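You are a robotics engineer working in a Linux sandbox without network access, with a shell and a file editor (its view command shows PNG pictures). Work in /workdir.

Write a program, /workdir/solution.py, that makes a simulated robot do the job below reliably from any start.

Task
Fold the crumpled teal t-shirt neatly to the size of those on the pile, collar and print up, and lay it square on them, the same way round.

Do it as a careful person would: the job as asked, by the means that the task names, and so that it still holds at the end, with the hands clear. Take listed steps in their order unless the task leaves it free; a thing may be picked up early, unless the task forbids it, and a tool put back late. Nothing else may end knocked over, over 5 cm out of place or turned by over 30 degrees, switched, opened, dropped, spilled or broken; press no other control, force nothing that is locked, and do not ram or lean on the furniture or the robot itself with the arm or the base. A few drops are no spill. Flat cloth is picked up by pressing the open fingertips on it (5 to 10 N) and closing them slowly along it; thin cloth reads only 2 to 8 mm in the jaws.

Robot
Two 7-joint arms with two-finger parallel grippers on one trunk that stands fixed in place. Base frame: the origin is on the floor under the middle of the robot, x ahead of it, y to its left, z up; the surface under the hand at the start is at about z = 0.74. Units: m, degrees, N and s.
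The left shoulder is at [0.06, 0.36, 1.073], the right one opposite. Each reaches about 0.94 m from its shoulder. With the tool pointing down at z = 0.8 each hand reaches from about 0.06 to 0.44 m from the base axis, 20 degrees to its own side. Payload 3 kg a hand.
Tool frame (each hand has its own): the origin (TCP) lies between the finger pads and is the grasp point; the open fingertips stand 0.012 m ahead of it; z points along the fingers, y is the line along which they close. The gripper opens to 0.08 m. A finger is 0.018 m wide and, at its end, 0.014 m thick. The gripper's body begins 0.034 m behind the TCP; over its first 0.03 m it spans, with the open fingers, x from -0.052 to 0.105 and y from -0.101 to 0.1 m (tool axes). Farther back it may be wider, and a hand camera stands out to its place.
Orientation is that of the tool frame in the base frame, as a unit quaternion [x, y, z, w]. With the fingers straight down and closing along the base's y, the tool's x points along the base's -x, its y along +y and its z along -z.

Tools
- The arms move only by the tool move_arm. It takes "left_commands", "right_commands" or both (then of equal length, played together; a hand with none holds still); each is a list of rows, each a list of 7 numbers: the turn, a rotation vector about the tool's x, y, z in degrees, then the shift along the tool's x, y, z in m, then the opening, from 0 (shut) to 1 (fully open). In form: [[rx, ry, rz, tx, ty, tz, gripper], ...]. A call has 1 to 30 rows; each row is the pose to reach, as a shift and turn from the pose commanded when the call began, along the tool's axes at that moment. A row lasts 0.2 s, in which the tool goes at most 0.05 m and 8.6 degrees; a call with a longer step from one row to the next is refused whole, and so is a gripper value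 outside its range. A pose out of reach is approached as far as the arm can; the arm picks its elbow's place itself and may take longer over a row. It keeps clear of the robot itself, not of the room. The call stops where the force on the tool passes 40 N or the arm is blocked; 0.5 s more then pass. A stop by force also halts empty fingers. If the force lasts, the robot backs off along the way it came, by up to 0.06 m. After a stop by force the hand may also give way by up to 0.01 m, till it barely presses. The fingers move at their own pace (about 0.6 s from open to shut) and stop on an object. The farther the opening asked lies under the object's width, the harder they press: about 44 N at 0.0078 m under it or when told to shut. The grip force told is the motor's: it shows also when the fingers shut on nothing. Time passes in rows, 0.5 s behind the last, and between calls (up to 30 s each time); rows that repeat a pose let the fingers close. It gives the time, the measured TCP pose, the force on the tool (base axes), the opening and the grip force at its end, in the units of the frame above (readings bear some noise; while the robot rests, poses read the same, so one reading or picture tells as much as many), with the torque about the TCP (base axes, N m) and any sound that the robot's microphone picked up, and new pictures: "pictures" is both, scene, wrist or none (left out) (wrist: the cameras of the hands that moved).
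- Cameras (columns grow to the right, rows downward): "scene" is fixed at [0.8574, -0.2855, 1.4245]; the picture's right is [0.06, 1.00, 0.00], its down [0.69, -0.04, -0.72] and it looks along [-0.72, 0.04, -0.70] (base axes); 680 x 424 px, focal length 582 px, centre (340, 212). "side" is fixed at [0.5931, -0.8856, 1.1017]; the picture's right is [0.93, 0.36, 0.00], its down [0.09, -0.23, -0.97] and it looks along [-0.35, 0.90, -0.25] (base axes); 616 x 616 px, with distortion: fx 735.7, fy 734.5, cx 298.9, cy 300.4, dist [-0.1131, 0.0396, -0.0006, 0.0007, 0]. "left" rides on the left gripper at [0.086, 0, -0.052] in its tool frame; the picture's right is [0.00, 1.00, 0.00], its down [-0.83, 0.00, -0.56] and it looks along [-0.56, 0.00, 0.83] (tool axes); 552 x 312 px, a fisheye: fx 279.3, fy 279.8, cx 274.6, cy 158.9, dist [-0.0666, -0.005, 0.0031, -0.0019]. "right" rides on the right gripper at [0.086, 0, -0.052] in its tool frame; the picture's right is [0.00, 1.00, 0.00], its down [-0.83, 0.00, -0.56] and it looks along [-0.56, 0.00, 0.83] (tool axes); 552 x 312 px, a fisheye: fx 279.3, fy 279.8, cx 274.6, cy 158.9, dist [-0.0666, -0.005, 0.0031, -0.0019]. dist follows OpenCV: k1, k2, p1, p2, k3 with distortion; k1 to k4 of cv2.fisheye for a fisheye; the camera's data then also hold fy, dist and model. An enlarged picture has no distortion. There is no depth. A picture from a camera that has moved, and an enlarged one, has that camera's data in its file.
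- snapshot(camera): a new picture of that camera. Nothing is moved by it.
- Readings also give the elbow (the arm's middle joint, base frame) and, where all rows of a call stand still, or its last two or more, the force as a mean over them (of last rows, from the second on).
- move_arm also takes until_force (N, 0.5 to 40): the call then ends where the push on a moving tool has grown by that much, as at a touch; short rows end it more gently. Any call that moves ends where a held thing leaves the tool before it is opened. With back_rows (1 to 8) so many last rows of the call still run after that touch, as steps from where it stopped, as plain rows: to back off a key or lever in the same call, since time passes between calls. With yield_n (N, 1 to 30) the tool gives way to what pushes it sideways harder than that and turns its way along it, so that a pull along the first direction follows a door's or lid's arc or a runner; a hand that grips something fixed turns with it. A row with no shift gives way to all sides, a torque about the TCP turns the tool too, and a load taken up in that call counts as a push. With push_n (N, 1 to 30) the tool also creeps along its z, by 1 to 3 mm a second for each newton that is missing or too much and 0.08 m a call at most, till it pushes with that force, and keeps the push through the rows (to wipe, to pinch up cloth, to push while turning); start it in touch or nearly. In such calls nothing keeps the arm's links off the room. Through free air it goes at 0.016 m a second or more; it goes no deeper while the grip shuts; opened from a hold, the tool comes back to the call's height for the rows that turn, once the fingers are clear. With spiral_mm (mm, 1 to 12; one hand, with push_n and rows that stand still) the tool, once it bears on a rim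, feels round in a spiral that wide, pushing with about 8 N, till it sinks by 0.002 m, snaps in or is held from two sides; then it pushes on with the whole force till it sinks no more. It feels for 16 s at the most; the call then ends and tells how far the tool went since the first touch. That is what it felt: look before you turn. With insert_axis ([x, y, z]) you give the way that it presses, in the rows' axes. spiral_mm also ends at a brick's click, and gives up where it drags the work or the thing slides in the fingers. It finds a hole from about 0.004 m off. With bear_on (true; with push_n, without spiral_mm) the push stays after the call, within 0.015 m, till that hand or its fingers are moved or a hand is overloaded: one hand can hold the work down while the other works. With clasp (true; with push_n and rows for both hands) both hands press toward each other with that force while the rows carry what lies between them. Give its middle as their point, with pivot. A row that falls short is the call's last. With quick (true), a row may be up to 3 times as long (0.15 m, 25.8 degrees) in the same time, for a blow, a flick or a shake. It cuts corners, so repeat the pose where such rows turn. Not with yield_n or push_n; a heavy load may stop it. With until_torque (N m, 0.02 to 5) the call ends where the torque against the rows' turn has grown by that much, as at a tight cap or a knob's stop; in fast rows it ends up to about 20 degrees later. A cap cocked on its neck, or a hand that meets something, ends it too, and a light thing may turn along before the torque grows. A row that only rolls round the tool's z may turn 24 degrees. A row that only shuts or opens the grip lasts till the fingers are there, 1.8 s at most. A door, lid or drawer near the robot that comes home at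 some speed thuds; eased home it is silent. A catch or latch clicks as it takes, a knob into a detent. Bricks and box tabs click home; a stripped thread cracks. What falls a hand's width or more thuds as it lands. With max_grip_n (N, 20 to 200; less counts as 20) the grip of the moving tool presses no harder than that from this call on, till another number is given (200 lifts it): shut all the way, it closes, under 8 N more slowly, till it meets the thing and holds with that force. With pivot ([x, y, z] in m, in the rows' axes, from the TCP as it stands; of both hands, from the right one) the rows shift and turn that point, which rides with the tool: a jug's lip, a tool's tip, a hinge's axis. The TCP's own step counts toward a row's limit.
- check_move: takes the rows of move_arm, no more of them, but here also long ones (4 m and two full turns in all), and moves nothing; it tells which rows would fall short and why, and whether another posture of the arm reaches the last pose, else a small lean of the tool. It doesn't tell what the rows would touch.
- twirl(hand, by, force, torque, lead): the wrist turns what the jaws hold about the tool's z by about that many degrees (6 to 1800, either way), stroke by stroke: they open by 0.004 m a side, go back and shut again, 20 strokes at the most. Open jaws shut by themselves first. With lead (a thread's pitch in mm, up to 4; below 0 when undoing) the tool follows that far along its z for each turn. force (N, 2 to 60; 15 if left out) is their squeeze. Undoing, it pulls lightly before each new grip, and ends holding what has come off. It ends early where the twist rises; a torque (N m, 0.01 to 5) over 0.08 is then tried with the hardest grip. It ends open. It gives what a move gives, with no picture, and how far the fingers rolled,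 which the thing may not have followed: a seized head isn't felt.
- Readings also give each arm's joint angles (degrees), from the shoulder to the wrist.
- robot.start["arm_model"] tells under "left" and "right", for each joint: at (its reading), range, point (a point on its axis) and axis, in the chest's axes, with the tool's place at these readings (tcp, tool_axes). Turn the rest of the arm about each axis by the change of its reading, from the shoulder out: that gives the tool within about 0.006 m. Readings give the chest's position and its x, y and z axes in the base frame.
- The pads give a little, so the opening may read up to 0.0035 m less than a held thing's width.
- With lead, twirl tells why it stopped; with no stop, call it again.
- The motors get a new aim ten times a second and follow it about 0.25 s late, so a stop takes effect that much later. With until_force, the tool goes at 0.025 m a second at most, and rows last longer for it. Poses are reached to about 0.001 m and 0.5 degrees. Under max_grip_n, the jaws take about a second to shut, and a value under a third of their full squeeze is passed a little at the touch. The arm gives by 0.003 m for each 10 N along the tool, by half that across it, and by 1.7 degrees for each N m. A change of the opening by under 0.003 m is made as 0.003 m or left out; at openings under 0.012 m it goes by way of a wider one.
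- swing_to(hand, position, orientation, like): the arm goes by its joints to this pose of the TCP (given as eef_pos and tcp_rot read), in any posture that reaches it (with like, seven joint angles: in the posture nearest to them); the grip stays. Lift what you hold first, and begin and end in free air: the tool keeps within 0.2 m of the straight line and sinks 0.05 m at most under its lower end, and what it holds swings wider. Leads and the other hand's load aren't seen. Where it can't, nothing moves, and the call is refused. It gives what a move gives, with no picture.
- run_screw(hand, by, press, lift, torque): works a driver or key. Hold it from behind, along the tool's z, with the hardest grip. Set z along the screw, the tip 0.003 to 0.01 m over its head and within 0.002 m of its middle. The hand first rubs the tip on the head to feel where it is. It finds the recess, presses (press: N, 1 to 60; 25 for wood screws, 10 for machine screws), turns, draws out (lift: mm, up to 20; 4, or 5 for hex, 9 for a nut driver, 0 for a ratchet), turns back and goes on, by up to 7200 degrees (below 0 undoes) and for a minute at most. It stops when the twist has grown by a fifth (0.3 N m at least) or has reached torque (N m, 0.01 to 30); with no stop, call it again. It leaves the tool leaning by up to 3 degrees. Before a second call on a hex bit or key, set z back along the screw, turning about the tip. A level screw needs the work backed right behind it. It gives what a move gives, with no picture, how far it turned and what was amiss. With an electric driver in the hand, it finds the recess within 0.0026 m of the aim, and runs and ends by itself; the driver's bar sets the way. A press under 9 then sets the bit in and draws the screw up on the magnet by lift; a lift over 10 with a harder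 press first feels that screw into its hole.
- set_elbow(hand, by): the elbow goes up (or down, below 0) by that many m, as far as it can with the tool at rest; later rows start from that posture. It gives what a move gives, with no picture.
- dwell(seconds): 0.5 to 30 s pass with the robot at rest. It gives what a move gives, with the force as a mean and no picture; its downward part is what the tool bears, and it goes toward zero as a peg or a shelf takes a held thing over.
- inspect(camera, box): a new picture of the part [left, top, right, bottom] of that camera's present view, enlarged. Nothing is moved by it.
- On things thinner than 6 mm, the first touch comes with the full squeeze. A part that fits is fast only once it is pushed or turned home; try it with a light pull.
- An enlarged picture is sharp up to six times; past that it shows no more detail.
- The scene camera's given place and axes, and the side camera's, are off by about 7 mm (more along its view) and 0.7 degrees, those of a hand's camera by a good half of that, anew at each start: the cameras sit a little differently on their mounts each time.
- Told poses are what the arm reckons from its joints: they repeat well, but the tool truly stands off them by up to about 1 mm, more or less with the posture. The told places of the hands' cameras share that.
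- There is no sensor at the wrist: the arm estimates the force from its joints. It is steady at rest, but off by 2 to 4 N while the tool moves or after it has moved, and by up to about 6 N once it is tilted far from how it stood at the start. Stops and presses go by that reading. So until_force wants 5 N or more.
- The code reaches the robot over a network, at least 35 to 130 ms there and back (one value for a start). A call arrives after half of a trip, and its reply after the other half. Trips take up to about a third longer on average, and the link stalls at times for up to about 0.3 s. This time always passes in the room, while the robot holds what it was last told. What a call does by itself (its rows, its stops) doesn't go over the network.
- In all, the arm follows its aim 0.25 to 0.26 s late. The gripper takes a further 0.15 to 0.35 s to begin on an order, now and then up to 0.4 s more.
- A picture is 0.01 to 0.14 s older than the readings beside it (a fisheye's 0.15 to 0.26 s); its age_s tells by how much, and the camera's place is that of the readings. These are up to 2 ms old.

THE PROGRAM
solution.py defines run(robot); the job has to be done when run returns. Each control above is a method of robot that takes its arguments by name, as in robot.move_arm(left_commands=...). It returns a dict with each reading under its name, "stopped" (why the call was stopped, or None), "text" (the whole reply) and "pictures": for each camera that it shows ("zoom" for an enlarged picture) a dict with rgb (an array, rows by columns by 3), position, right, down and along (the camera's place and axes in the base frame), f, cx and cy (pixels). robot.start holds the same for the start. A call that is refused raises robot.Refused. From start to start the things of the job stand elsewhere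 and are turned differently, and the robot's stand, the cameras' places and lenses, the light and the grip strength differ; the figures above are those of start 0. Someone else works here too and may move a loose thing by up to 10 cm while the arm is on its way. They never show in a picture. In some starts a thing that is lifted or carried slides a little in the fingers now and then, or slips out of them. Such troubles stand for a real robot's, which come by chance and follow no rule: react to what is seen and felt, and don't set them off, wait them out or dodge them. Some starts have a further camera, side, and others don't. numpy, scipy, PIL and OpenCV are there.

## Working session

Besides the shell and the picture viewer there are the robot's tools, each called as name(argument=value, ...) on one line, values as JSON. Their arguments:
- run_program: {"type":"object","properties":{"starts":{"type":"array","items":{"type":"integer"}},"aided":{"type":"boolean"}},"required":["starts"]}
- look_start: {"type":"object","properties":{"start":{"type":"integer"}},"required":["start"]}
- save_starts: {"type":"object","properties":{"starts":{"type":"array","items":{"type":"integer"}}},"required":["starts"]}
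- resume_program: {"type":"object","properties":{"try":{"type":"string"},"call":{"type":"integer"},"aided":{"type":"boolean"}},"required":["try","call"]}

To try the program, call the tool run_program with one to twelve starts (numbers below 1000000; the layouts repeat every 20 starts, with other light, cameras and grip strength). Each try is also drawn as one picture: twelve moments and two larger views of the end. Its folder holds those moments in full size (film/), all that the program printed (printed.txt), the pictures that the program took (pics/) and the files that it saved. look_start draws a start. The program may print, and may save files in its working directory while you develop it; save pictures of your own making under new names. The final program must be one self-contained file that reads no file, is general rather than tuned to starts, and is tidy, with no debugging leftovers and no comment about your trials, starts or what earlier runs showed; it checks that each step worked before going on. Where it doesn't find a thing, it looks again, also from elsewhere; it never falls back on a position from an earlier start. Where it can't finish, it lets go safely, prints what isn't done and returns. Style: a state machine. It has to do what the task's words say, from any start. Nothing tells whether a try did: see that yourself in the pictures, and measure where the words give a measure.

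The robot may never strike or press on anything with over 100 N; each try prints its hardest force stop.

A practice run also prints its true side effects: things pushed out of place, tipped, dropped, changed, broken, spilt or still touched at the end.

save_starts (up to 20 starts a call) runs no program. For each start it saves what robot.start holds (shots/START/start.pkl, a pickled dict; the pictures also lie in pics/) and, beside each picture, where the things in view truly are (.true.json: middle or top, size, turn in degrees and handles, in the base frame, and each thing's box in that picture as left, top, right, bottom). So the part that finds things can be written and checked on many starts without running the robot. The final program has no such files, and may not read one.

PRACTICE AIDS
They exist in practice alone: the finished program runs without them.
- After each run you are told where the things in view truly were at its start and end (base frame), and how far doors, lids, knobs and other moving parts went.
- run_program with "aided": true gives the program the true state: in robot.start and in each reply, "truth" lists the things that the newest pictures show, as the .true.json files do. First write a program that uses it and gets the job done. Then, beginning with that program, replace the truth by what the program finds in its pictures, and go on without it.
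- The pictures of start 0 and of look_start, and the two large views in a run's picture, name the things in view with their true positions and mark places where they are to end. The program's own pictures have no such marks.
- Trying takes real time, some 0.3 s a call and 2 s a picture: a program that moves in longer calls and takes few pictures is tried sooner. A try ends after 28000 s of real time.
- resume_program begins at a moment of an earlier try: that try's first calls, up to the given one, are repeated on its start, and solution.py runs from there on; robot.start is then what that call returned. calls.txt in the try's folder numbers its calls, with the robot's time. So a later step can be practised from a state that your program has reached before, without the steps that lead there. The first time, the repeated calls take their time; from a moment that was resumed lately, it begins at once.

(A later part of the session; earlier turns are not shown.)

View /workdir/dev/t.png

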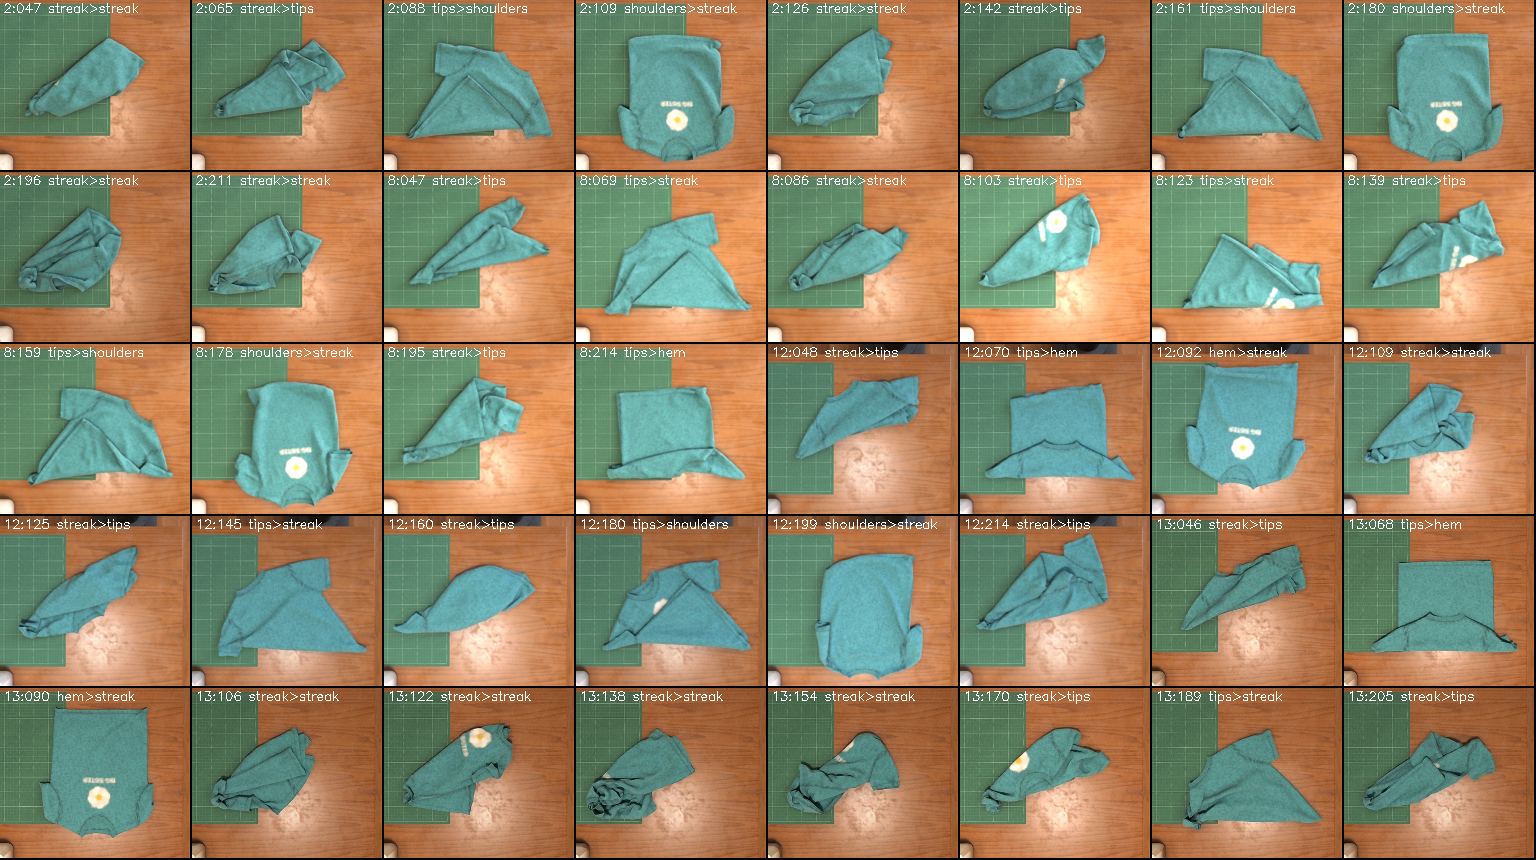

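```bash
cd /workdir; ls; ls src dev; wc -l src/*; cat src/p1.py
```

```text
dev
pics
runs
shots
solution.py
src
start0
dev:
base0.py
base1.py
e1.py
e2.py
e3.py
e4.py
last.sh
lib.py
m0.png
m1.png
m2.png
m3.png
mat.py
mont.py
ov.py
pick.py
pio.py
sheet.py
summ.py
sv.py
t.png
t1.png
t1.py
t2.py
t3.py
t4.py
tile.py
vis0.py

src:
p1.py
p2.py
p3.py
p9.py
  281 src/p1.py
  213 src/p2.py
  145 src/p3.py
  297 src/p9.py
  936 total
"""Fold the crumpled t-shirt like those on the pile and lay it on them.

The job is a state machine (class Job). Every state looks down at the table with the right
hand's camera, checks what the step before it achieved, does one step and names the next state.
Places are in the base frame, in metres; angles are in degrees unless they come from numpy.
"""
import time, pickle, traceback  #D
import cv2
import numpy as np
from scipy import ndimage, optimize
from scipy.spatial.transform import Rotation as Rot

LOG = open("log.txt", "w")  #D
def log(*a): print(*[np.round(v, 3).tolist() if isinstance(v, (np.ndarray, float)) else v for v in a], file=LOG, flush=True)  #D

TABLE = 0.74
HANDS = ("left", "right")
SIDE = {"left": 1, "right": -1}
SHOULDER = {"left": np.array([0.06, 0.36, 1.073]), "right": np.array([0.06, -0.36, 1.073])}
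LEFT_PARK = (0.32, 0.42, 1.12)
TOUCH = TABLE + 0.015           # height of the TCP when the fingertips press on flat cloth
HOVER = TABLE + 0.17
HELD = 0.0008                   # jaws that read less than this are empty


class Setback(Exception):
    """A step did not work out; the job lets go, looks again and plans anew."""


# ---------------------------------------------------------------- geometry

def unit(v):
    return np.asarray(v, float) / (np.linalg.norm(v) + 1e-12)


def heading(v):
    return np.degrees(np.arctan2(v[1], v[0]))


def direction(angle):
    return np.array([np.cos(np.radians(angle)), np.sin(np.radians(angle))])


def wrap(angle, period=360):
    return (angle + period / 2) % period - period / 2


def turned(points, angle):
    c, s = direction(angle)
    return np.asarray(points, float) @ np.array([[c, s], [-s, c]])


def at(xy, z):
    return np.array([xy[0], xy[1], z], float)


def tool(yaw, pitch=0.0, roll=0.0):
    """Fingers down. At yaw 0 they close along y, with the camera on the robot's side;
    pitch leans them away from the camera, roll along the line on which they close."""
    angles = np.stack(np.broadcast_arrays(yaw, -np.asarray(pitch), roll), -1)
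    return Rot.from_euler("ZYX", angles, degrees=True) * Rot.from_quat([0, 1, 0, 0])


def fingertip_depth(rot, opening):
    """How far the lowest corner of the open fingertips is below the TCP."""
    down = rot.inv().apply([0, 0, -1])
    return abs(down) @ (0.009, 0.04 * opening + 0.007, 0.012)


def azimuth(hand, p):
    return heading(np.asarray(p)[:2] - SHOULDER[hand][:2])


def overreach(hand, p, rot):
    """How far the wrist would be outside its comfortable distance from the shoulder."""
    z = rot.apply([0, 0, 1])
    d = np.asarray(p) - 0.207 * z - SHOULDER[hand]
    along = np.sum(d * z, -1)
    across = np.linalg.norm(d - along[..., None] * z, axis=-1)
    distance = np.hypot(across - 0.088, along)
    return np.maximum(np.maximum(0.26 - distance, distance - 0.685), 0)


def leaning(hand, p, yaw, pitch=0.0, max_pitch=17, max_roll=6):
    """The tool's orientation at this yaw, leaning no more than it takes to reach p."""
    pitches, rolls = np.meshgrid(np.arange(-30, max_pitch + 0.1), np.linspace(-max_roll, max_roll, 25))
    pitches, rolls = pitches.ravel(), rolls.ravel()
    options = tool(yaw, pitches, rolls)
    cost = 3000 * overreach(hand, p, options) + np.hypot(pitches - pitch, 1.3 * rolls)
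    return options[int(np.argmin(cost))]


def reachable(hand, xy, yaw):
    p = at(xy, TOUCH)
    return overreach(hand, p, leaning(hand, p, yaw)) < 0.015


def pair_angle(points):
    """The turn of the line between the hands: 0 with the left hand on the left, 90 with it nearer."""
    return wrap(heading(points["left"][:2] - points["right"][:2]) - 90)


def pair_yaw(hand, angle, splay=0.0):
    """At splay 0 the fingers close across the line between the hands and the cameras point outward;
    splay turns both cameras towards the robot."""
    return angle - SIDE[hand] * (90 - splay)


def pair_ways(poses):
    """Waypoints of both hands for poses (middle, height, pair angle, span, splay) of the line between them."""
    ways = {h: [] for h in HANDS}
    for middle, z, angle, span, splay in poses:
        for h in HANDS:
            p = at(np.add(middle, turned([0, SIDE[h] * span / 2], angle)), z)
            lean = np.interp(z - TABLE, (0.02, 0.15), (14, 40))
            ways[h].append((p, leaning(h, p, pair_yaw(h, angle, splay), 0, max(17, lean), lean)))
    return ways


def tilted(rot, towards, angle):
    """The orientation with the fingers leaning by that angle more towards a level direction."""
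    return Rot.from_rotvec(np.radians(angle) * np.array([towards[1], -towards[0], 0])) * rot


# ---------------------------------------------------------------- the arms

class Arms:
    """Moves the hands through waypoints given in the base frame."""

    def __init__(self, robot):
        self.robot = robot
        self.reading = robot.start
        self.pos, self.rot, self.grip = {}, {}, {}
        self.n = 0  #D
        for hand in HANDS:
            self.read_pose(hand)
            self.grip[hand] = min(1.0, self.width(hand) / 0.08)
            if self.reading[hand + "_grasp_force"] > 5: self.grip[hand] = 0.0  #D

    def read_pose(self, hand):
        self.pos[hand] = np.array(self.reading[hand + "_eef_pos"], float)
        self.rot[hand] = Rot.from_quat(self.reading[hand + "_tcp_rot"])

    def width(self, hand):
        return self.reading[hand + "_width"]

    def force(self, hand):
        return np.array(self.reading[hand + "_force"], float)

    def call(self, name, **arguments):
        t0 = time.time()  #D
        try:
            reply = getattr(self.robot, name)(**arguments)
        except self.robot.Refused as refusal:
            self.n += 1  #D
            raise Setback(f"{name} was refused: {refusal}") from None
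        if "right_eef_pos" in reply:
            self.reading = reply
        self.n += 1; L = self.reading  #D
        log(f"   [{self.n}] {name} {time.time()-t0:.0f}s t={L['time_s']} {reply.get('stopped') or ''}", *[f"{h[0]}:{np.round(L[h+'_eef_pos'],3).tolist()} F{np.round(L[h+'_force']).astype(int).tolist()} w{L[h+'_width']*1000:.1f}" for h in HANDS if h + "_commands" in arguments or arguments.get("hand") == h])  #D
        for th in reply.get("truth", []) or []:  #D
            if "own_corners" in th and reply.get("pictures"): log("truth", th["own_corners"], th["neck"], th["lies_open"], th["top_z"])  #D
        return reply

    def rows(self, ways, step, turn):
        """Cuts waypoints (position, orientation, opening; None or left out: unchanged) into rows.
        Both hands pass their k-th waypoints together."""
        now = {h: (self.pos[h], self.rot[h], self.grip[h]) for h in ways}
        rows = {h: [] for h in ways}
        for k in range(max(map(len, ways.values()))):
            goal, count = {}, 1
            for h, way in ways.items():
                given = (tuple(way[k] if k < len(way) else ()) + (None,) * 3)[:3]
                p, r, g = goal[h] = tuple(old if new is None else new for old, new in zip(now[h], given))
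                angle = np.degrees((now[h][1].inv() * r).magnitude())
                count = max(count, int(np.ceil(max(np.linalg.norm(np.subtract(p, now[h][0])) / step, angle / turn))))
            for h in ways:
                (p0, r0, g0), (p, r, g) = now[h], goal[h]
                twist = (r0.inv() * r).as_rotvec()
                for f in np.arange(1, count + 1) / count:
                    rows[h].append((p0 + f * np.subtract(p, p0), r0 * Rot.from_rotvec(f * twist), g0 + f * (g - g0)))
                now[h] = rows[h][-1]
        return rows

    def move(self, ways, step=0.045, turn=8.0, **options):
        """Runs the waypoints; tells whether the hands got to their end."""
        rows = self.rows(ways, step, turn)
        for first in range(0, len(next(iter(rows.values()))), 30):
            commands = {}
            for h in ways:
                back = self.rot[h].inv()
                commands[h + "_commands"] = [
                    [*(back * r).as_rotvec(degrees=True).tolist(), *back.apply(p - self.pos[h]).tolist(),
                     float(np.clip(g, 0, 1))] for p, r, g in rows[h][first:first + 30]]
            reply = self.call("move_arm", **commands, **options)
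            arrived = not reply["stopped"]
            for h in ways:
                self.pos[h], self.rot[h], self.grip[h] = rows[h][first:first + 30][-1]
                if reply["stopped"] or np.linalg.norm(self.pos[h] - reply[h + "_eef_pos"]) > 0.015:
                    log("   off", h, self.pos[h], reply[h + "_joint angles"])  #D
                    self.read_pose(h)
                    arrived = False
            if not arrived:
                return False
        return True

    def carry(self, ways, **options):
        """Like move, for hands that must keep hold of something."""
        arrived = self.move(ways, **options)
        if any(self.width(h) < HELD for h in ways):
            raise Setback("it slipped out of the fingers")
        if not arrived:
            raise Setback("a hand did not get through")

    def set_opening(self, hands, opening, **options):
        self.move({h: [(None, None, opening)] for h in hands}, **options)

    def swing(self, hand, p, rot, elbow_out=0.0):
        """Goes by the joints to a pose in free air, with the elbow above the arm or out to its side."""
        side = -SIDE[hand]
        az = azimuth(hand, p)
        wrist = (side * (az - heading(rot.apply([0, 1, 0])) + 90) + 225) % 360 - 225
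        like = [side * az - elbow_out, 0.55 * elbow_out, 1.2 * elbow_out, 115, -0.7 * elbow_out, 62,
                wrist + 0.6 * elbow_out]
        self.call("swing_to", hand=hand, position=[float(v) for v in p], orientation=rot.as_quat().tolist(),
                  like=[float(v) for v in like])
        self.read_pose(hand)
        if np.linalg.norm(self.pos[hand] - p) > 0.02:
            raise Setback("the arm did not get to its place")

    def rise(self):
        low = [h for h in HANDS if self.pos[h][2] < HOVER - 0.02]
        if low:
            self.move({h: [(at(self.pos[h], HOVER),)] for h in low})

    def park_left(self):
        self.rise()
        if np.linalg.norm(self.pos["left"] - LEFT_PARK) > 0.03:
            self.swing("left", np.array(LEFT_PARK), tool(-30))

    def pinch(self, picks, opening, surface=TABLE, elbow_out=None):
        """Sets the open fingertips on the cloth, never as low as the surface under it, and closes them.
        picks: hand -> (xy, orientation)."""
        for hand in sorted(picks, reverse=True):
            xy, rot = picks[hand]
            self.swing(hand, at(xy, HOVER), rot, (elbow_out or {}).get(hand, 0.0))
        floor = {h: surface + 0.0015 + fingertip_depth(rot, opening) for h, (_, rot) in picks.items()}
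        gap = dict.fromkeys(picks, 0.03)

        def go_down(**options):
            return self.move({h: [(at(xy, floor[h] + gap[h]), rot, opening)] for h, (xy, rot) in picks.items()},
                             **options)

        if not go_down(step=0.035):
            raise Setback("a hand did not get down to the cloth")
        free = {h: self.force(h)[2] for h in picks}
        for sink in (0.02, 0.006, 0.002, 0.002, 0.002):
            push = {h: self.force(h)[2] - free[h] for h in picks}
            going = [h for h in picks if push[h] < 5 and gap[h] > 0]
            if not going:
                break
            for h in going:
                gap[h] = max(0, gap[h] - (sink if push[h] < 3 or sink > 0.01 else min(sink, 0.002)))
            go_down(step=0.01)
        if not self.move({h: [(None, None, 0.0)] for h in picks}):
            self.move({h: [(at(xy, floor[h] + gap[h] + 0.002), rot), (None, None, 0.0)]
                       for h, (xy, rot) in picks.items()})
        if any(self.width(h) < HELD for h in picks):
            raise Setback("the fingers closed on nothing")

    def let_go(self):
        """Lowers whatever the hands hold to the table and opens them."""
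        holding = [h for h in HANDS if self.grip[h] < 0.2 and self.width(h) >= HELD]
        high = [h for h in holding if self.pos[h][2] > TABLE + 0.14]
        if high:
            self.move({h: [(at(np.clip(self.pos[h][:2] + (0.1, 0), (0.45, -0.40), (0.62, -0.05)), TABLE + 0.08),)]
                       for h in high} if len(holding) == 1 else
                      {h: [(at(self.pos[h][:2] + (np.clip(0.55 - self.pos["right"][0], 0, 0.2), 0), TABLE + 0.08),)]
                       for h in holding})
        self.set_opening(HANDS, 0.7, max_grip_n=200)
```

```bash
cd /workdir; cat src/p2.py src/p3.py
```

```text
# ---------------------------------------------------------------- seeing

PIXEL = 0.002
ORIGIN = np.array([0.15, -1.10])
GRID = np.stack(np.meshgrid(ORIGIN[0] + PIXEL * np.arange(460), ORIGIN[1] + PIXEL * np.arange(700), indexing="ij"), -1)
TUB_RIM = TABLE + 0.07
PILE_TOP = TABLE + 0.046
WIDE, NARROW = [96, 5, 456, 305], [116, 5, 436, 285]


def cell(xy):
    """Row and column of a place in the maps."""
    return (np.asarray(xy, float) - ORIGIN) / PIXEL


def sample(field, xy, order=1):
    rc = np.moveaxis(cell(xy), -1, 0)
    return ndimage.map_coordinates(field, rc.reshape(2, -1), order=order, mode="nearest").reshape(rc.shape[1:])


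def disc(radius):
    size = 2 * int(round(radius / PIXEL)) + 1
    return cv2.getStructuringElement(cv2.MORPH_ELLIPSE, (size, size))


def opened(mask, radius):
    return cv2.morphologyEx(mask.astype(np.uint8), cv2.MORPH_OPEN, disc(radius)) > 0


def closed(mask, radius):
    return cv2.morphologyEx(mask.astype(np.uint8), cv2.MORPH_CLOSE, disc(radius)) > 0


def grown(mask, radius):
    return cv2.dilate(mask.astype(np.uint8), disc(radius)) > 0


def area(mask):
    return np.count_nonzero(mask) * PIXEL ** 2


def blobs(mask, least):
    """The connected parts of at least that area, the largest first."""
    count, labels, stats, _ = cv2.connectedComponentsWithStats(mask.astype(np.uint8))
    order = sorted(range(1, count), key=lambda k: -stats[k, cv2.CC_STAT_AREA])
    return [labels == k for k in order if stats[k, cv2.CC_STAT_AREA] * PIXEL ** 2 >= least]


def outline(mask):
    contours, _ = cv2.findContours(mask.astype(np.uint8), cv2.RETR_EXTERNAL, cv2.CHAIN_APPROX_NONE)
    return ORIGIN + PIXEL * max(contours, key=len)[:, 0, ::-1]


def box_around(mask):
    """Centre, heading of the long side (within 90 degrees of x), length and width of the least box."""
    centre, (a, b), angle = cv2.minAreaRect((1000 * outline(mask)).astype(np.float32))
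    return np.array(centre) / 1000, wrap(angle if a > b else angle + 90, 180), max(a, b) / 1000, min(a, b) / 1000


def inside_box(centre, angle, length, width):
    return np.all(abs(turned(GRID - centre, -angle)) < (length / 2, width / 2), -1)


def nearest(points, xy):
    return points[np.argmin(np.linalg.norm(points - xy, axis=-1))]


def diameter(points):
    hull = cv2.convexHull(points.astype(np.float32))[:, 0].astype(float)
    distances = np.linalg.norm(hull[:, None] - hull[None], axis=-1)
    i, j = np.unravel_index(distances.argmax(), distances.shape)
    return hull[i], hull[j]


class Picture:
    """An enlarged picture of the right hand's camera; mount is the camera's shift and turn on the hand."""

    def __init__(self, data, hand_rot):
        self.data = data
        self.told_axes = np.array([data["right"], data["down"], data["along"]], float)
        self.hand = hand_rot

    def camera(self, mount):
        position = np.asarray(self.data["position"]) + self.hand.apply(mount[:3])
        return position, Rot.from_rotvec(self.hand.apply(mount[3:])).apply(self.told_axes)

    def pixels(self, xy, z, mount):
        position, axes = self.camera(mount)
        rays = np.concatenate([xy - position[:2], np.full(xy.shape[:-1] + (1,), z - position[2])], -1) @ axes.T
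        return self.data["f"] * rays[..., :2] / np.maximum(rays[..., 2:], 1e-3) + (self.data["cx"], self.data["cy"])

    def places(self, pixels, z, mount):
        position, axes = self.camera(mount)
        rays = np.c_[(pixels - (self.data["cx"], self.data["cy"])) / self.data["f"], np.ones(len(pixels))] @ axes
        return position[:2] + rays[:, :2] * ((z - position[2]) / rays[:, 2:])

    def from_above(self, z, mount):
        """The picture as a map of the plane at height z, and where that plane is in view."""
        uv = self.pixels(GRID, z, mount).astype(np.float32)
        rgb = cv2.remap(self.data["rgb"], uv[..., 0], uv[..., 1], cv2.INTER_LINEAR)
        position = self.camera(mount)[0]
        rays = np.dstack([GRID - position[:2], np.full(GRID.shape[:2], z - position[2])]) @ self.hand.as_matrix()
        past_fingers = np.arctan2(-rays[..., 0], rays[..., 2]) < np.radians(48.5)
        inside = np.all((uv > 1) & (uv < np.array(self.data["rgb"].shape[1::-1]) - 2), -1)
        return rgb, inside & past_fingers


def texture(rgb):
    grey = np.log(rgb.astype(np.float32).mean(-1) + 8)
    return cv2.GaussianBlur(grey, (0, 0), 1.0) - cv2.GaussianBlur(grey, (0, 0), 8.0)


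def calibrate(pictures):
    """The camera's true mount: the one with which the table top looks the same from all sides."""
    mount = np.zeros(6)
    spread = np.array([0.005] * 3 + [np.radians(0.5)] * 3)
    for _ in range(3):
        maps = [p.from_above(TABLE + 0.001, mount) for p in pictures]
        greys = [np.clip(128 + 700 * texture(rgb), 0, 255).astype(np.uint8) for rgb, _ in maps]
        matches = []
        for k in range(1, len(pictures)):
            shared = ~grown(~(maps[0][1] & maps[k][1]), 0.03)
            here = cv2.goodFeaturesToTrack(greys[0], 500, 0.003, 14, mask=shared.astype(np.uint8))
            if here is None:
                continue
            there, found, _ = cv2.calcOpticalFlowPyrLK(greys[0], greys[k], here, None, winSize=(35, 35), maxLevel=2)
            again, _, _ = cv2.calcOpticalFlowPyrLK(greys[k], greys[0], there, None, winSize=(35, 35), maxLevel=2)
            good = (found[:, 0] > 0) & (np.linalg.norm(again - here, axis=-1)[:, 0] < 0.5)
            matches.append((k, *(pictures[i].pixels(ORIGIN + PIXEL * p[good, 0, ::-1], TABLE + 0.001, mount)
                                 for i, p in ((0, here), (k, there)))))

        def misfit(scaled):
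            gaps = [pictures[0].places(a, TABLE + 0.001, scaled * spread)
                    - pictures[k].places(b, TABLE + 0.001, scaled * spread) for k, a, b in matches]
            return np.concatenate([g.ravel() / 0.001 for g in gaps] + [scaled] * 2)

        scaled = mount / spread
        for tolerance in (20, 8, 4, 2, 1, 1):
            gaps = misfit(scaled)
            slopes = np.stack([(misfit(scaled + step) - gaps) / 0.01 for step in 0.01 * np.eye(6)], -1)
            weights = 1 / np.hypot(1, gaps / tolerance)
            weights[-12:] = 1
            scaled -= np.linalg.lstsq(slopes * weights[:, None], gaps * weights, rcond=None)[0]
        mount = scaled * spread
    log("mount", mount[:3] * 1000, np.degrees(mount[3:]), [len(m[1]) for m in matches], float(np.mean(abs(misfit(scaled)) < 1.5)))  #D
    return mount


def channels(rgb):
    return np.moveaxis(cv2.GaussianBlur(rgb.astype(np.float32), (0, 0), 0.7) + 1, -1, 0)


def greenish(rgb):
    """Where the picture is green or teal, and how blue it is there."""
    r, g, b = channels(rgb)
    return (g > 1.15 * r) & (g > 14), (b - r) / np.maximum(g - r, 1)


def teal_threshold(rgb, seen):
    """The blueness that parts the teal cloth from the green mat."""
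    green, blueness = greenish(rgb)
    values = np.clip(blueness[opened(green & seen, 0.006)], -0.3, 1.3)
    threshold = 0.6
    for _ in range(5):
        low, high = values[values < threshold], values[values >= threshold]
        if min(len(low), len(high)) < 500:
            break
        threshold = 0.45 * np.median(low) + 0.55 * np.median(high)
    return threshold


def print_on(rgb, mask):
    """The white and yellow of the print on a piece of cloth."""
    r, g, b = channels(rgb)
    cloth = np.median(r[mask] / g[mask])
    return mask & (r / g > 0.45 * cloth + 0.52) & (g > np.median(g[mask])) & (g > 0.62 * r)


def find_tub(rgb, seen):
    """Box around the pale tub, in a map at the height of its rim. Glare on the wood is pale too,
    but only the tub has a sharp outline all round."""
    r, g, b = channels(rgb)
    paleness = np.where(g < 1.1 * r, b / r, 0)
    slope = ndimage.maximum_filter(ndimage.gaussian_gradient_magnitude(paleness, 1.0), 5)
    best, sharpest = None, 0.02
    for threshold in np.arange(0.5, 0.86, 0.04):
        pale = ndimage.binary_fill_holes(opened(seen & (paleness > threshold), 0.002))
        for blob in blobs(opened(pale, 0.02), 0.025):
            box = box_around(blob)
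            if 0.14 < box[3] < 0.30 and box[2] < 0.38 and area(blob) > 0.85 * box[2] * box[3]:
                sharpness = np.percentile(sample(slope, outline(blob)), 30) + 0.01 * area(blob) / (box[2] * box[3])
                if sharpness > sharpest:
                    best, sharpest = box, sharpness
    return best


class View:
    """What a picture shows of the table."""

    def __init__(self, picture, mount, threshold):
        self.picture, self.mount, self.threshold = picture, mount, threshold

    def cloth(self, z, ignore=False):
        """The map at height z, where it is in view, and the pieces of teal cloth in it, print included."""
        rgb, seen = self.picture.from_above(z, self.mount)
        green, blueness = greenish(rgb)
        teal = opened(seen & green & (blueness > self.threshold) & np.logical_not(ignore), 0.002)
        return rgb, seen, blobs(ndimage.binary_fill_holes(closed(teal, 0.002)), 0.008)

    def tub(self):
        return find_tub(*self.picture.from_above(TUB_RIM, self.mount))


# ---------------------------------------------------------------- the shirt's pattern

# Points of the flat shirt: distance from the hem, and from the middle line towards one side.
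HEM_CORNER, SLEEVE_TIP, SHOULDER_SEAM = (0.0, 0.16), (0.33, 0.243), (0.392, 0.126)
NECK_POINT, DAISY = (0.438, 0.052), (0.308, 0.0)
HALF_PATTERN = np.array([HEM_CORNER, (0.258, 0.159), (0.252, 0.197), SLEEVE_TIP, (0.364, 0.185), SHOULDER_SEAM,
                         (0.424, 0.066), NECK_POINT, (0.426, 0.0)])
PATTERN = np.concatenate([HALF_PATTERN, HALF_PATTERN[-2::-1] * (1, -1)])
MIDDLE = np.array([0.22, 0.0])


def densified(polygon, step):
    return np.concatenate([np.linspace(a, b, max(1, round(np.linalg.norm(b - a) / step)), endpoint=False)
                           for a, b in zip(polygon, np.roll(polygon, -1, 0))])


EDGE = densified(PATTERN, 0.008)
PATTERN_AREA = cv2.contourArea(PATTERN.astype(np.float32))


def painted(polygon, coarse=1):
    canvas = np.zeros((GRID.shape[0] // coarse, GRID.shape[1] // coarse), np.uint8)
    return cv2.fillPoly(canvas, [np.round(cell(polygon)[:, ::-1] / coarse * 16).astype(np.int32)], 1, shift=4)


class Shape:
    """The pattern as it lies on the table: x, y and heading of its middle, its stretch in length and
    width and, if it is folded once, the heading of the fold's normal and its distance from the middle."""

    def __init__(self, values):
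        self.values = np.array(values, float)
        self.centre, self.angle, self.stretch = self.values[:2], wrap(self.values[2]), self.values[3:5]
        self.flat = len(values) == 5
        self.match = 0.0

    def unfolded(self, points):
        return self.centre + turned((np.asarray(points) - MIDDLE) * self.stretch, self.angle)

    def beyond_fold(self, xy):
        if self.flat:
            return np.full(np.shape(xy)[:-1], -1.0)
        return (xy - self.centre) @ direction(self.values[5]) - self.values[6]

    def place(self, points):
        xy = self.unfolded(points)
        if self.flat:
            return xy
        return xy - 2 * np.maximum(self.beyond_fold(xy), 0)[..., None] * direction(self.values[5])

    def layers(self, coarse=1):
        xy = self.unfolded(EDGE)
        if self.flat:
            return [painted(xy, coarse)]
        beyond, normal = self.beyond_fold(xy)[:, None], direction(self.values[5])
        return [painted(xy - np.maximum(beyond, 0) * normal, coarse),
                painted(xy - (beyond + np.maximum(beyond, 0)) * normal, coarse)]

    def overlap(self, mask, coarse):
        layers = self.layers(coarse)
        cover = layers[0] | layers[-1]
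        return cv2.countNonZero(cover & mask) / cv2.countNonZero(cover | mask)

    def corner(self, edge, point, outward, inset):
        """A place just inside the silhouette's corner at that point of the pattern, and its outward heading."""
        expected = self.place(point)
        out = unit(self.place(point + 0.001 * np.asarray(outward)) - expected)
        distance = np.linalg.norm(edge - expected, axis=1)
        near = edge[distance < max(0.045, distance.min() + 0.025)]
        reach = near @ out
        return near[reach > reach.max() - 0.003].mean(0) - inset * out, heading(out)

    def single(self, point, margin):
        """Whether no other layer of the shirt comes that near to this point of the pattern."""
        if self.flat:
            return True
        other = self.layers()[int(self.beyond_fold(self.unfolded(point)) < 0)]
        return not sample(grown(other, margin), self.place(point), 0)

    def wearers_left(self, white):
        """The side (1 or -1) of the pattern that is the wearer's left, or None if the print can't tell."""
        spots = DAISY + np.array([r * direction(a) for r in (0.015, 0.026) for a in range(0, 360, 30)])
        xy = self.unfolded(spots)
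        layers = self.layers()
        for index in range(len(layers)):
            clear = (self.beyond_fold(xy) > 0) == index
            if not self.flat:
                clear &= ~sample(grown(layers[1 - index], 0.008), self.place(spots), 0)
            if clear.mean() > 0.2:
                front_up = sample(grown(white, 0.012), self.place(spots)[clear], 0).mean() > 0.3
                return (-1 if front_up else 1) * (-1 if index else 1)
        return None


def coarse_mask(mask, coarse):
    return np.ascontiguousarray(mask[::coarse, ::coarse]).astype(np.uint8)


def refine_shape(mask, start):
    """The shape near the given one that covers the silhouette best."""
    small = coarse_mask(mask, 2)
    steps = np.array([0.015, 0.015, 6, 0.03, 0.03, 4, 0.015])[:len(start)]

    def cost(values):
        return -Shape(values).overlap(small, 2) + 1.5 * np.sum((values[3:5] - 1) ** 2)

    best = np.array(start, float)
    for size in (1.0, 0.5):
        best = optimize.minimize(cost, best, method="Nelder-Mead", options={
            "initial_simplex": np.vstack([best, best + size * np.diag(steps)]), "maxfev": 220}).x
    shape = Shape(best)
    shape.match = -cost(best)
    return shape


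def fit_shape(mask):
    """The flat or once folded pattern that best explains a silhouette."""
    small = coarse_mask(mask, 4)
    centre = GRID[mask].mean(0)

    def best_of(starts, count):
        chosen = []
        for start in sorted(starts, key=lambda s: -Shape(s).overlap(small, 4)):
            if len(chosen) < count and all(abs(wrap(start[2] - c[2])) > 25 or start[5:6] != c[5:6] for c in chosen):
                chosen.append(start)
        return max((refine_shape(mask, start) for start in chosen), key=lambda shape: shape.match)

    flat = best_of([[*centre, angle, 1, 1] for angle in range(0, 360, 8)], 3)
    if flat.match > 0.94:
        return flat
    edge = outline(mask)
    hull = cv2.approxPolyDP(cv2.convexHull(edge.astype(np.float32)), 0.02, True)[:, 0].astype(float)
    sides = sorted(zip(hull, np.roll(hull, -1, 0)), key=lambda side: -np.linalg.norm(side[0] - side[1]))
    starts = []
    for a, b in sides[:3]:
        along = unit(b - a)
        normal = turned(along, 90) * np.sign(turned(along, 90) @ (a - centre))
        rim = np.percentile(edge @ normal, 85)
        for angle in range(0, 360, 9):
            for depth in np.arange(0, 0.18, 0.015):
                middle = (centre @ along) * along + (rim - depth) * normal
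                starts.append([*middle, angle, 1, 1, heading(normal), depth])
    folded = best_of(starts, 10)
    return folded if folded.match > flat.match + 0.035 else flat
```

```bash
cd /workdir; cat src/p9.py
```

```text
# ---------------------------------------------------------------- the job

CENTRE_Y = -0.185
WORK = np.array([0.50, CENTRE_Y])
HEM_INSET = 0.02
STREAK_END = np.array([0.62, -0.42])


def tip(mask, point, inset=0.016):
    """A place to pinch near the point of a tip, and the heading of that tip."""
    out = unit(point - GRID[mask & (np.linalg.norm(GRID - point, axis=-1) < 0.05)].mean(0))
    return point - inset * out, heading(out)


class Job:
    def __init__(self, robot):
        self.arms = Arms(robot)
        self.mount = np.zeros(6)
        self.threshold = 0.6
        self.tub_home = self.tub_grasp = self.tub_path = None
        self.pile = None
        self.hem_x = self.plan = self.last_step = None
        self.rounds = 0
        self.half_width = 0.09

    # -------- looking

    def picture(self, xy, z, yaw=None, box=WIDE):
        arms = self.arms
        arms.park_left()
        rot = tool(azimuth("right", xy) + 165 if yaw is None else yaw, -28)
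        arms.swing("right", at(xy, z) - rot.apply([0.086, 0, -0.052]), rot)
        arms.call("dwell", seconds=0.5)
        return Picture(arms.call("inspect", camera="right", box=box)["pictures"]["zoom"], arms.rot["right"])

    def view(self, xy, z, yaw=None, box=WIDE):
        return View(self.picture(xy, z, yaw, box), self.mount, self.threshold)

    def see_shirt(self, z=TABLE + 0.006):
        """The map and the mask of the shirt, looked for from several places if need be."""
        for xy, box in ((WORK - (0.03, 0), NARROW), ((0.45, -0.30), WIDE), ((0.42, -0.05), WIDE)):
            rgb, seen, pieces = self.view(xy, 1.37, 180, box).cloth(z, inside_box(*self.pile[:2], 0.29, 0.25))
            if pieces and (box is WIDE or area(grown(pieces[0], 0.004) & ~seen) < 0.0001):
                return rgb, pieces[0]
        raise Setback("the shirt is not in sight")

    # -------- states

    def survey(self):
        pictures = [self.picture((0.55, -0.40), 1.38)]
        self.threshold = teal_threshold(*pictures[0].from_above(TABLE, self.mount))
        pictures.append(self.picture((0.50, -0.45), 1.24, 0))
        pictures.append(self.picture((0.56, -0.08), 1.30))
        self.mount = calibrate(pictures)
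        rgb, seen = pictures[1].from_above(TABLE, self.mount)
        mat = blobs(opened(greenish(rgb)[0] & seen, 0.01), 0.05)
        self.hem_x = max(0.315, np.percentile(GRID[mat[0]][:, 0], 1) - 0.024) if mat else 0.345
        log("hem_x", self.hem_x)  #D
        _, _, pieces = View(pictures[0], self.mount, self.threshold).cloth(PILE_TOP)
        self.pile = min((box_around(p) for p in pieces), key=lambda b: b[0][1])
        self.tub_home = View(pictures[2], self.mount, self.threshold).tub()
        log("pile", *self.pile, "tub", *self.tub_home)  #D
        self.variant = int(abs(self.mount[1]) * 1e7) % 4; self.splay = 45.0 if self.variant < 3 else 1.0; log("variant", self.variant)  #D
        return self.park_tub

    def park_tub(self):
        arms = self.arms
        self.tub_home = centre, angle, length, width = self.view(self.tub_home[0] - (0.03, 0), 1.25).tub()
        log("tub", *self.tub_home)  #D
        wall = centre + turned([0, -width / 2 + 0.004], angle)
        self.grasp_tub(wall, angle)
        x = max(0.775, self.pile[0][0] + 0.21)
        self.tub_path = [(wall, angle), ((0.765, min(wall[1] - 0.03, -0.16)), -20), ((0.785, -0.30), -60),
                         ((x, -0.45), -85), ((x, -0.62), -90)]
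        self.slide_tub(self.tub_path[1:])
        return self.assess

    def grasp_tub(self, xy, angle):
        arms = self.arms
        arms.swing("right", at(xy, HOVER), leaning("right", at(xy, TUB_RIM - 0.017), angle))
        arms.move({"right": [(at(xy, TUB_RIM + 0.03), None, 0.8)]})
        if not arms.move({"right": [(at(xy, TUB_RIM - 0.017),)]}, until_force=8):
            raise Setback("the fingers did not get over the tub's wall")
        arms.set_opening(["right"], 0.0, max_grip_n=40)
        if arms.width("right") < HELD:
            raise Setback("the fingers missed the tub's wall")

    def slide_tub(self, path):
        arms = self.arms
        arms.carry({"right": [(at(xy, TUB_RIM - 0.016), tool(angle)) for xy, angle in path]}, step=0.03, turn=6)
        arms.set_opening(["right"], 0.6, max_grip_n=200)

    def on_table(self, xy):
        return xy[0] > self.hem_x - 0.02 and xy[1] < 0.075

    def assess(self):
        """Chooses the next step that brings the shirt nearer to lying flat, back up, collar away."""
        self.rounds += 1
        if self.rounds > 11: return None  #D
        rgb, mask = self.see_shirt()
        edge = outline(mask)
        log("assess", area(mask) / PATTERN_AREA)  #D
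        if area(mask) > 0.55 * PATTERN_AREA:
            shape = fit_shape(mask)
            left = shape.wearers_left(print_on(rgb, mask))
            log("shape", shape.values, shape.match, left)  #D
            if shape.flat and left == 1 and self.ready_to_fold(shape, edge):
                self.shape, self.edge = shape, edge
                return self.fold_left
            state = shape.match > 0.885 and self.plan_lay(shape, edge, left)
            if state:
                return state
        a, b = diameter(edge)
        log("ends", a, b, np.linalg.norm(a - b))  #D
        if np.linalg.norm(a - b) > 0.44 and self.last_step == self.streak:
            a, b = (a, b) if a[1] > b[1] else (b, a)
            points = {"left": a + 0.016 * unit(b - a), "right": b + 0.016 * unit(a - b)}
            if self.can_pinch(points):
                self.plan = "tips", points, 0.0, np.linalg.norm(points["left"] - points["right"]) + 0.01
                return self.lay
        edge = edge[[self.can_streak(p) for p in edge]]
        if not len(edge):
            raise Setback("the shirt is out of reach")
        away_from = STREAK_END if self.last_step == self.streak else GRID[mask].mean(0)
        self.plan = tip(mask, edge[np.argmax(np.linalg.norm(edge - away_from, axis=1))])
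        return self.streak

    def ready_to_fold(self, shape, edge):
        sleeves = [shape.corner(edge, np.multiply(SLEEVE_TIP, (1, s)), (0.2, s), 0)[0] for s in (1, -1)]
        log("ready", shape.place((0, 0)), np.linalg.norm(sleeves[0] - sleeves[1]))  #D
        return (self.last_step == "hem" and abs(shape.angle) < 8 and shape.match > 0.92
                and np.all(abs(shape.place((0, 0)) - (self.hem_x, CENTRE_Y)) < 0.04))

    def can_streak(self, xy):
        return self.on_table(xy) and 0.27 < np.linalg.norm(xy - SHOULDER["right"][:2]) < 0.79

    def can_pinch(self, points, splay=0.0):
        angle = pair_angle(points)
        return abs(angle) < 75 and all(
            self.on_table(points[h]) and reachable(h, points[h], pair_yaw(h, angle, splay)) for h in HANDS)

    def plan_lay(self, shape, edge, left):
        """Finds a free pair of corners. The back comes up with the collar away only if the left hand gets
        the wearer's left side; where it would not, the right hand draws the shirt out by the wearer's right."""
        for kind, corner in (("hem", HEM_CORNER), ("shoulders", SHOULDER_SEAM)):
            sides = {side: np.multiply(corner, (1, side)) for side in (1, -1)}
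            if not all(shape.single(point, 0.02) for point in sides.values()):
                continue
            if kind == "hem":
                places = {s: shape.corner(edge, point, (-1, s), HEM_INSET)[0] for s, point in sides.items()}
            else:
                places = {s: nearest(edge, shape.place(point)) + shape.place(point - (0.008, 0.004 * s))
                          - shape.place(point) for s, point in sides.items()}
            side = 1 if places[1][1] > places[-1][1] else -1
            if left == -side:
                for point, outward in ((SLEEVE_TIP, (0.25, 1)), (HEM_CORNER, (-1, 1))):
                    point, outward = np.multiply(point, (1, side)), np.multiply(outward, (1, side))
                    self.plan = shape.corner(edge, point, outward, 0.016)
                    if shape.single(point, 0.01) and self.can_streak(self.plan[0]):
                        return self.streak
            points = {"left": places[side], "right": places[-side]}
            apart = np.linalg.norm(places[1] - places[-1])
            if kind == "hem":
                body = turned(shape.place(sides[1] + (0.02, 0)) - shape.place(sides[1]), -pair_angle(points))
                splay, span = self.splay * np.sign(body[0]), 2 * HEM_CORNER[1] - 1.41 * HEM_INSET
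            else:
                splay, span = 0.0, 2 * SHOULDER_SEAM[1] - 0.008
            if self.can_pinch(points, splay):
                self.plan = kind, points, splay, np.clip(apart, span - 0.02, span + 0.015) + 0.004
                return self.lay
        return None

    def streak(self):
        """Lets the shirt hang from one tip and draws it out along the table."""
        arms = self.arms
        xy, out = self.plan
        log("streak", xy, out)  #D
        yaw = azimuth("right", xy) + 45 + wrap(out - azimuth("right", xy) - 45, 180)
        arms.pinch({"right": (xy, leaning("right", at(xy, TOUCH), yaw))}, 0.6)
        arms.carry({"right": [(at(xy, TABLE + 0.12),), (at((xy + (0.36, 0.07)) / 2, 1.10), tool(90)),
                              (np.array([0.36, 0.07, 1.29]), tool(118))]})
        arms.carry({"right": [(at(STREAK_END, TOUCH + 0.012),)]})
        arms.set_opening(["right"], 0.6)
        self.last_step = self.streak
        return self.assess

    def lay(self):
        """Lets the shirt hang from both hands and draws it over the table as they come down."""
        arms = self.arms
        kind, points, splay, span = self.plan
        log("lay", kind, points["left"], points["right"], splay, span)  #D
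        self.last_step = kind
        angle = pair_angle(points)
        middle, apart = (points["left"] + points["right"]) / 2, np.linalg.norm(points["left"] - points["right"])
        arms.pinch({h: (points[h], leaning(h, at(points[h], TOUCH), pair_yaw(h, angle, splay))) for h in HANDS},
                   0.5 if kind == "shoulders" else 0.55)
        low = TOUCH + 0.008
        (x, z), *down = {
            "tips": [(0.36, 1.15), (0.35, 1.05), (0.69, low)],
            "shoulders": [(0.34, 1.18), (0.32, 1.12), (0.715, 0.79), (0.74, low)],
            "hem": [(0.70, 1.22), (0.78, 1.20), (0.79, 1.165), (self.hem_x + 0.06, 0.795), (self.hem_x + 0.025, low)],
        }[kind]
        start = np.array([*middle, TABLE + 0.1, angle, min(apart, span), splay])
        hang = np.array([x, CENTRE_Y, z, 0, span, abs(splay)])
        arms.carry(pair_ways([(pose[:2], *pose[2:]) for pose in np.linspace(start, hang, 4)]))
        arms.call("dwell", seconds=0.5)
        arms.carry(pair_ways([((x, CENTRE_Y), z, 0, span, abs(splay)) for x, z in down]))
        arms.set_opening(HANDS, 0.45)
        return self.assess

    def fold_side(self, shape, edge, side, line, over):
        """Turns one side over a line that far from the middle, by its sleeve and its hem corner."""
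        arms = self.arms
        out = side * direction(shape.angle + 90)
        sleeve, sleeve_out = shape.corner(edge, np.multiply(SLEEVE_TIP, (1, side)), (0.2, side), 0.018)
        hem, hem_out = shape.corner(edge, np.multiply(HEM_CORNER, (1, side)), (-1, side), HEM_INSET)
        if self.variant % 2:
            yaws = {"left": shape.angle - 45 * side, "right": shape.angle + 90}
        else:
            yaws = {"left": shape.angle, "right": shape.angle + 180}
            hem = hem + 0.008 * out
        points = {"left": hem, "right": sleeve}
        log("fold", side, hem, sleeve)  #D
        picks = {h: (points[h], leaning(h, at(points[h], TOUCH), yaws[h])) for h in HANDS}
        arms.pinch(picks, 0.5, elbow_out={"right": 45})
        ways, comb = {h: [] for h in HANDS}, {}
        for h, (xy, rot) in picks.items():
            radius = (xy - shape.centre) @ out - line - 0.005
            for f in np.linspace(0, 1, 13)[1:]:
                z = TOUCH + f * over + 0.75 * radius * np.sin(np.pi * f)
                ways[h].append((at(xy - out * radius * (1 - np.cos(np.pi * f)), z), tilted(rot, out, 15 * f)))
            comb[h] = [(ways[h][-1][0] + at(-0.02 * out, 0.004),), (ways[h][-1][0] + at(-0.035 * out, 0.05),)]
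        arms.carry(ways)
        arms.set_opening(HANDS, 0.35)
        arms.move(comb)

    def fold_left(self):
        self.fold_side(self.shape, self.edge, 1, self.half_width, 0.013)
        return self.fold_right

    def fold_right(self):
        rgb, mask = self.see_shirt()
        edge = outline(mask)
        shape = refine_shape(mask, [*self.shape.values, self.shape.angle + 90, self.half_width])
        log("shape", shape.values, shape.match)  #D
        self.fold_side(shape, edge, -1, self.half_width, 0.02)
        return self.fold_half

    def fold_half(self):
        arms = self.arms
        rgb, mask = self.see_shirt(TABLE + 0.01)
        centre, angle, length, width = box_around(mask)
        log("strip", centre, angle, length, width)  #D
        local = turned(outline(mask) - centre, -angle)
        along = direction(angle)
        picks = {}
        for h in HANDS:
            across = SIDE[h] * (width / 2 - 0.018)
            xy = centre + turned([local[abs(local[:, 1] - across) < 0.004, 0].max() - 0.002, across], angle)
            picks[h] = xy, leaning(h, at(xy, TOUCH), pair_yaw(h, angle), 14)
        log("half", picks["left"][0], picks["right"][0], float(overreach("left", at(picks["left"][0], TOUCH), picks["left"][1])))  #D
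        arms.pinch(picks, 0.55)

        def way(*steps):
            return {h: [(at(xy + shift * along, z), tilted(tool(pair_yaw(h, angle), 14), along, tilt))
                        for shift, z, tilt in steps] for h, (xy, _) in picks.items()}

        arms.carry(way((0.0, 0.85, 8), (-0.02, 0.94, 8)))
        arms.carry(way((-0.11, 0.92, 10), (-0.20, 0.86, 20), (-0.28, 0.81, 25), (-0.318, 0.785, 25)), step=0.03)
        arms.set_opening(HANDS, 0.35)
        arms.move(way((-0.345, 0.79, 25), (-0.37, 0.86, 10)))
        return self.turn

    def turn(self):
        rgb, mask = self.see_shirt(TABLE + 0.025)
        log("packet", *box_around(mask))  #D
        return None

    def run(self):
        state = self.survey
        while state:
            log("==", state.__name__)  #D
            try:
                state = state()
            except Setback as setback:
                log("SETBACK", str(setback))  #D
                self.arms.let_go()
                self.last_step = None
                state = self.assess


def run(robot):
    try:  #D
        Job(robot).run()
    except Exception:  #D
        log(traceback.format_exc()); print("CRASH", traceback.format_exc()[-200:])  #D
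```

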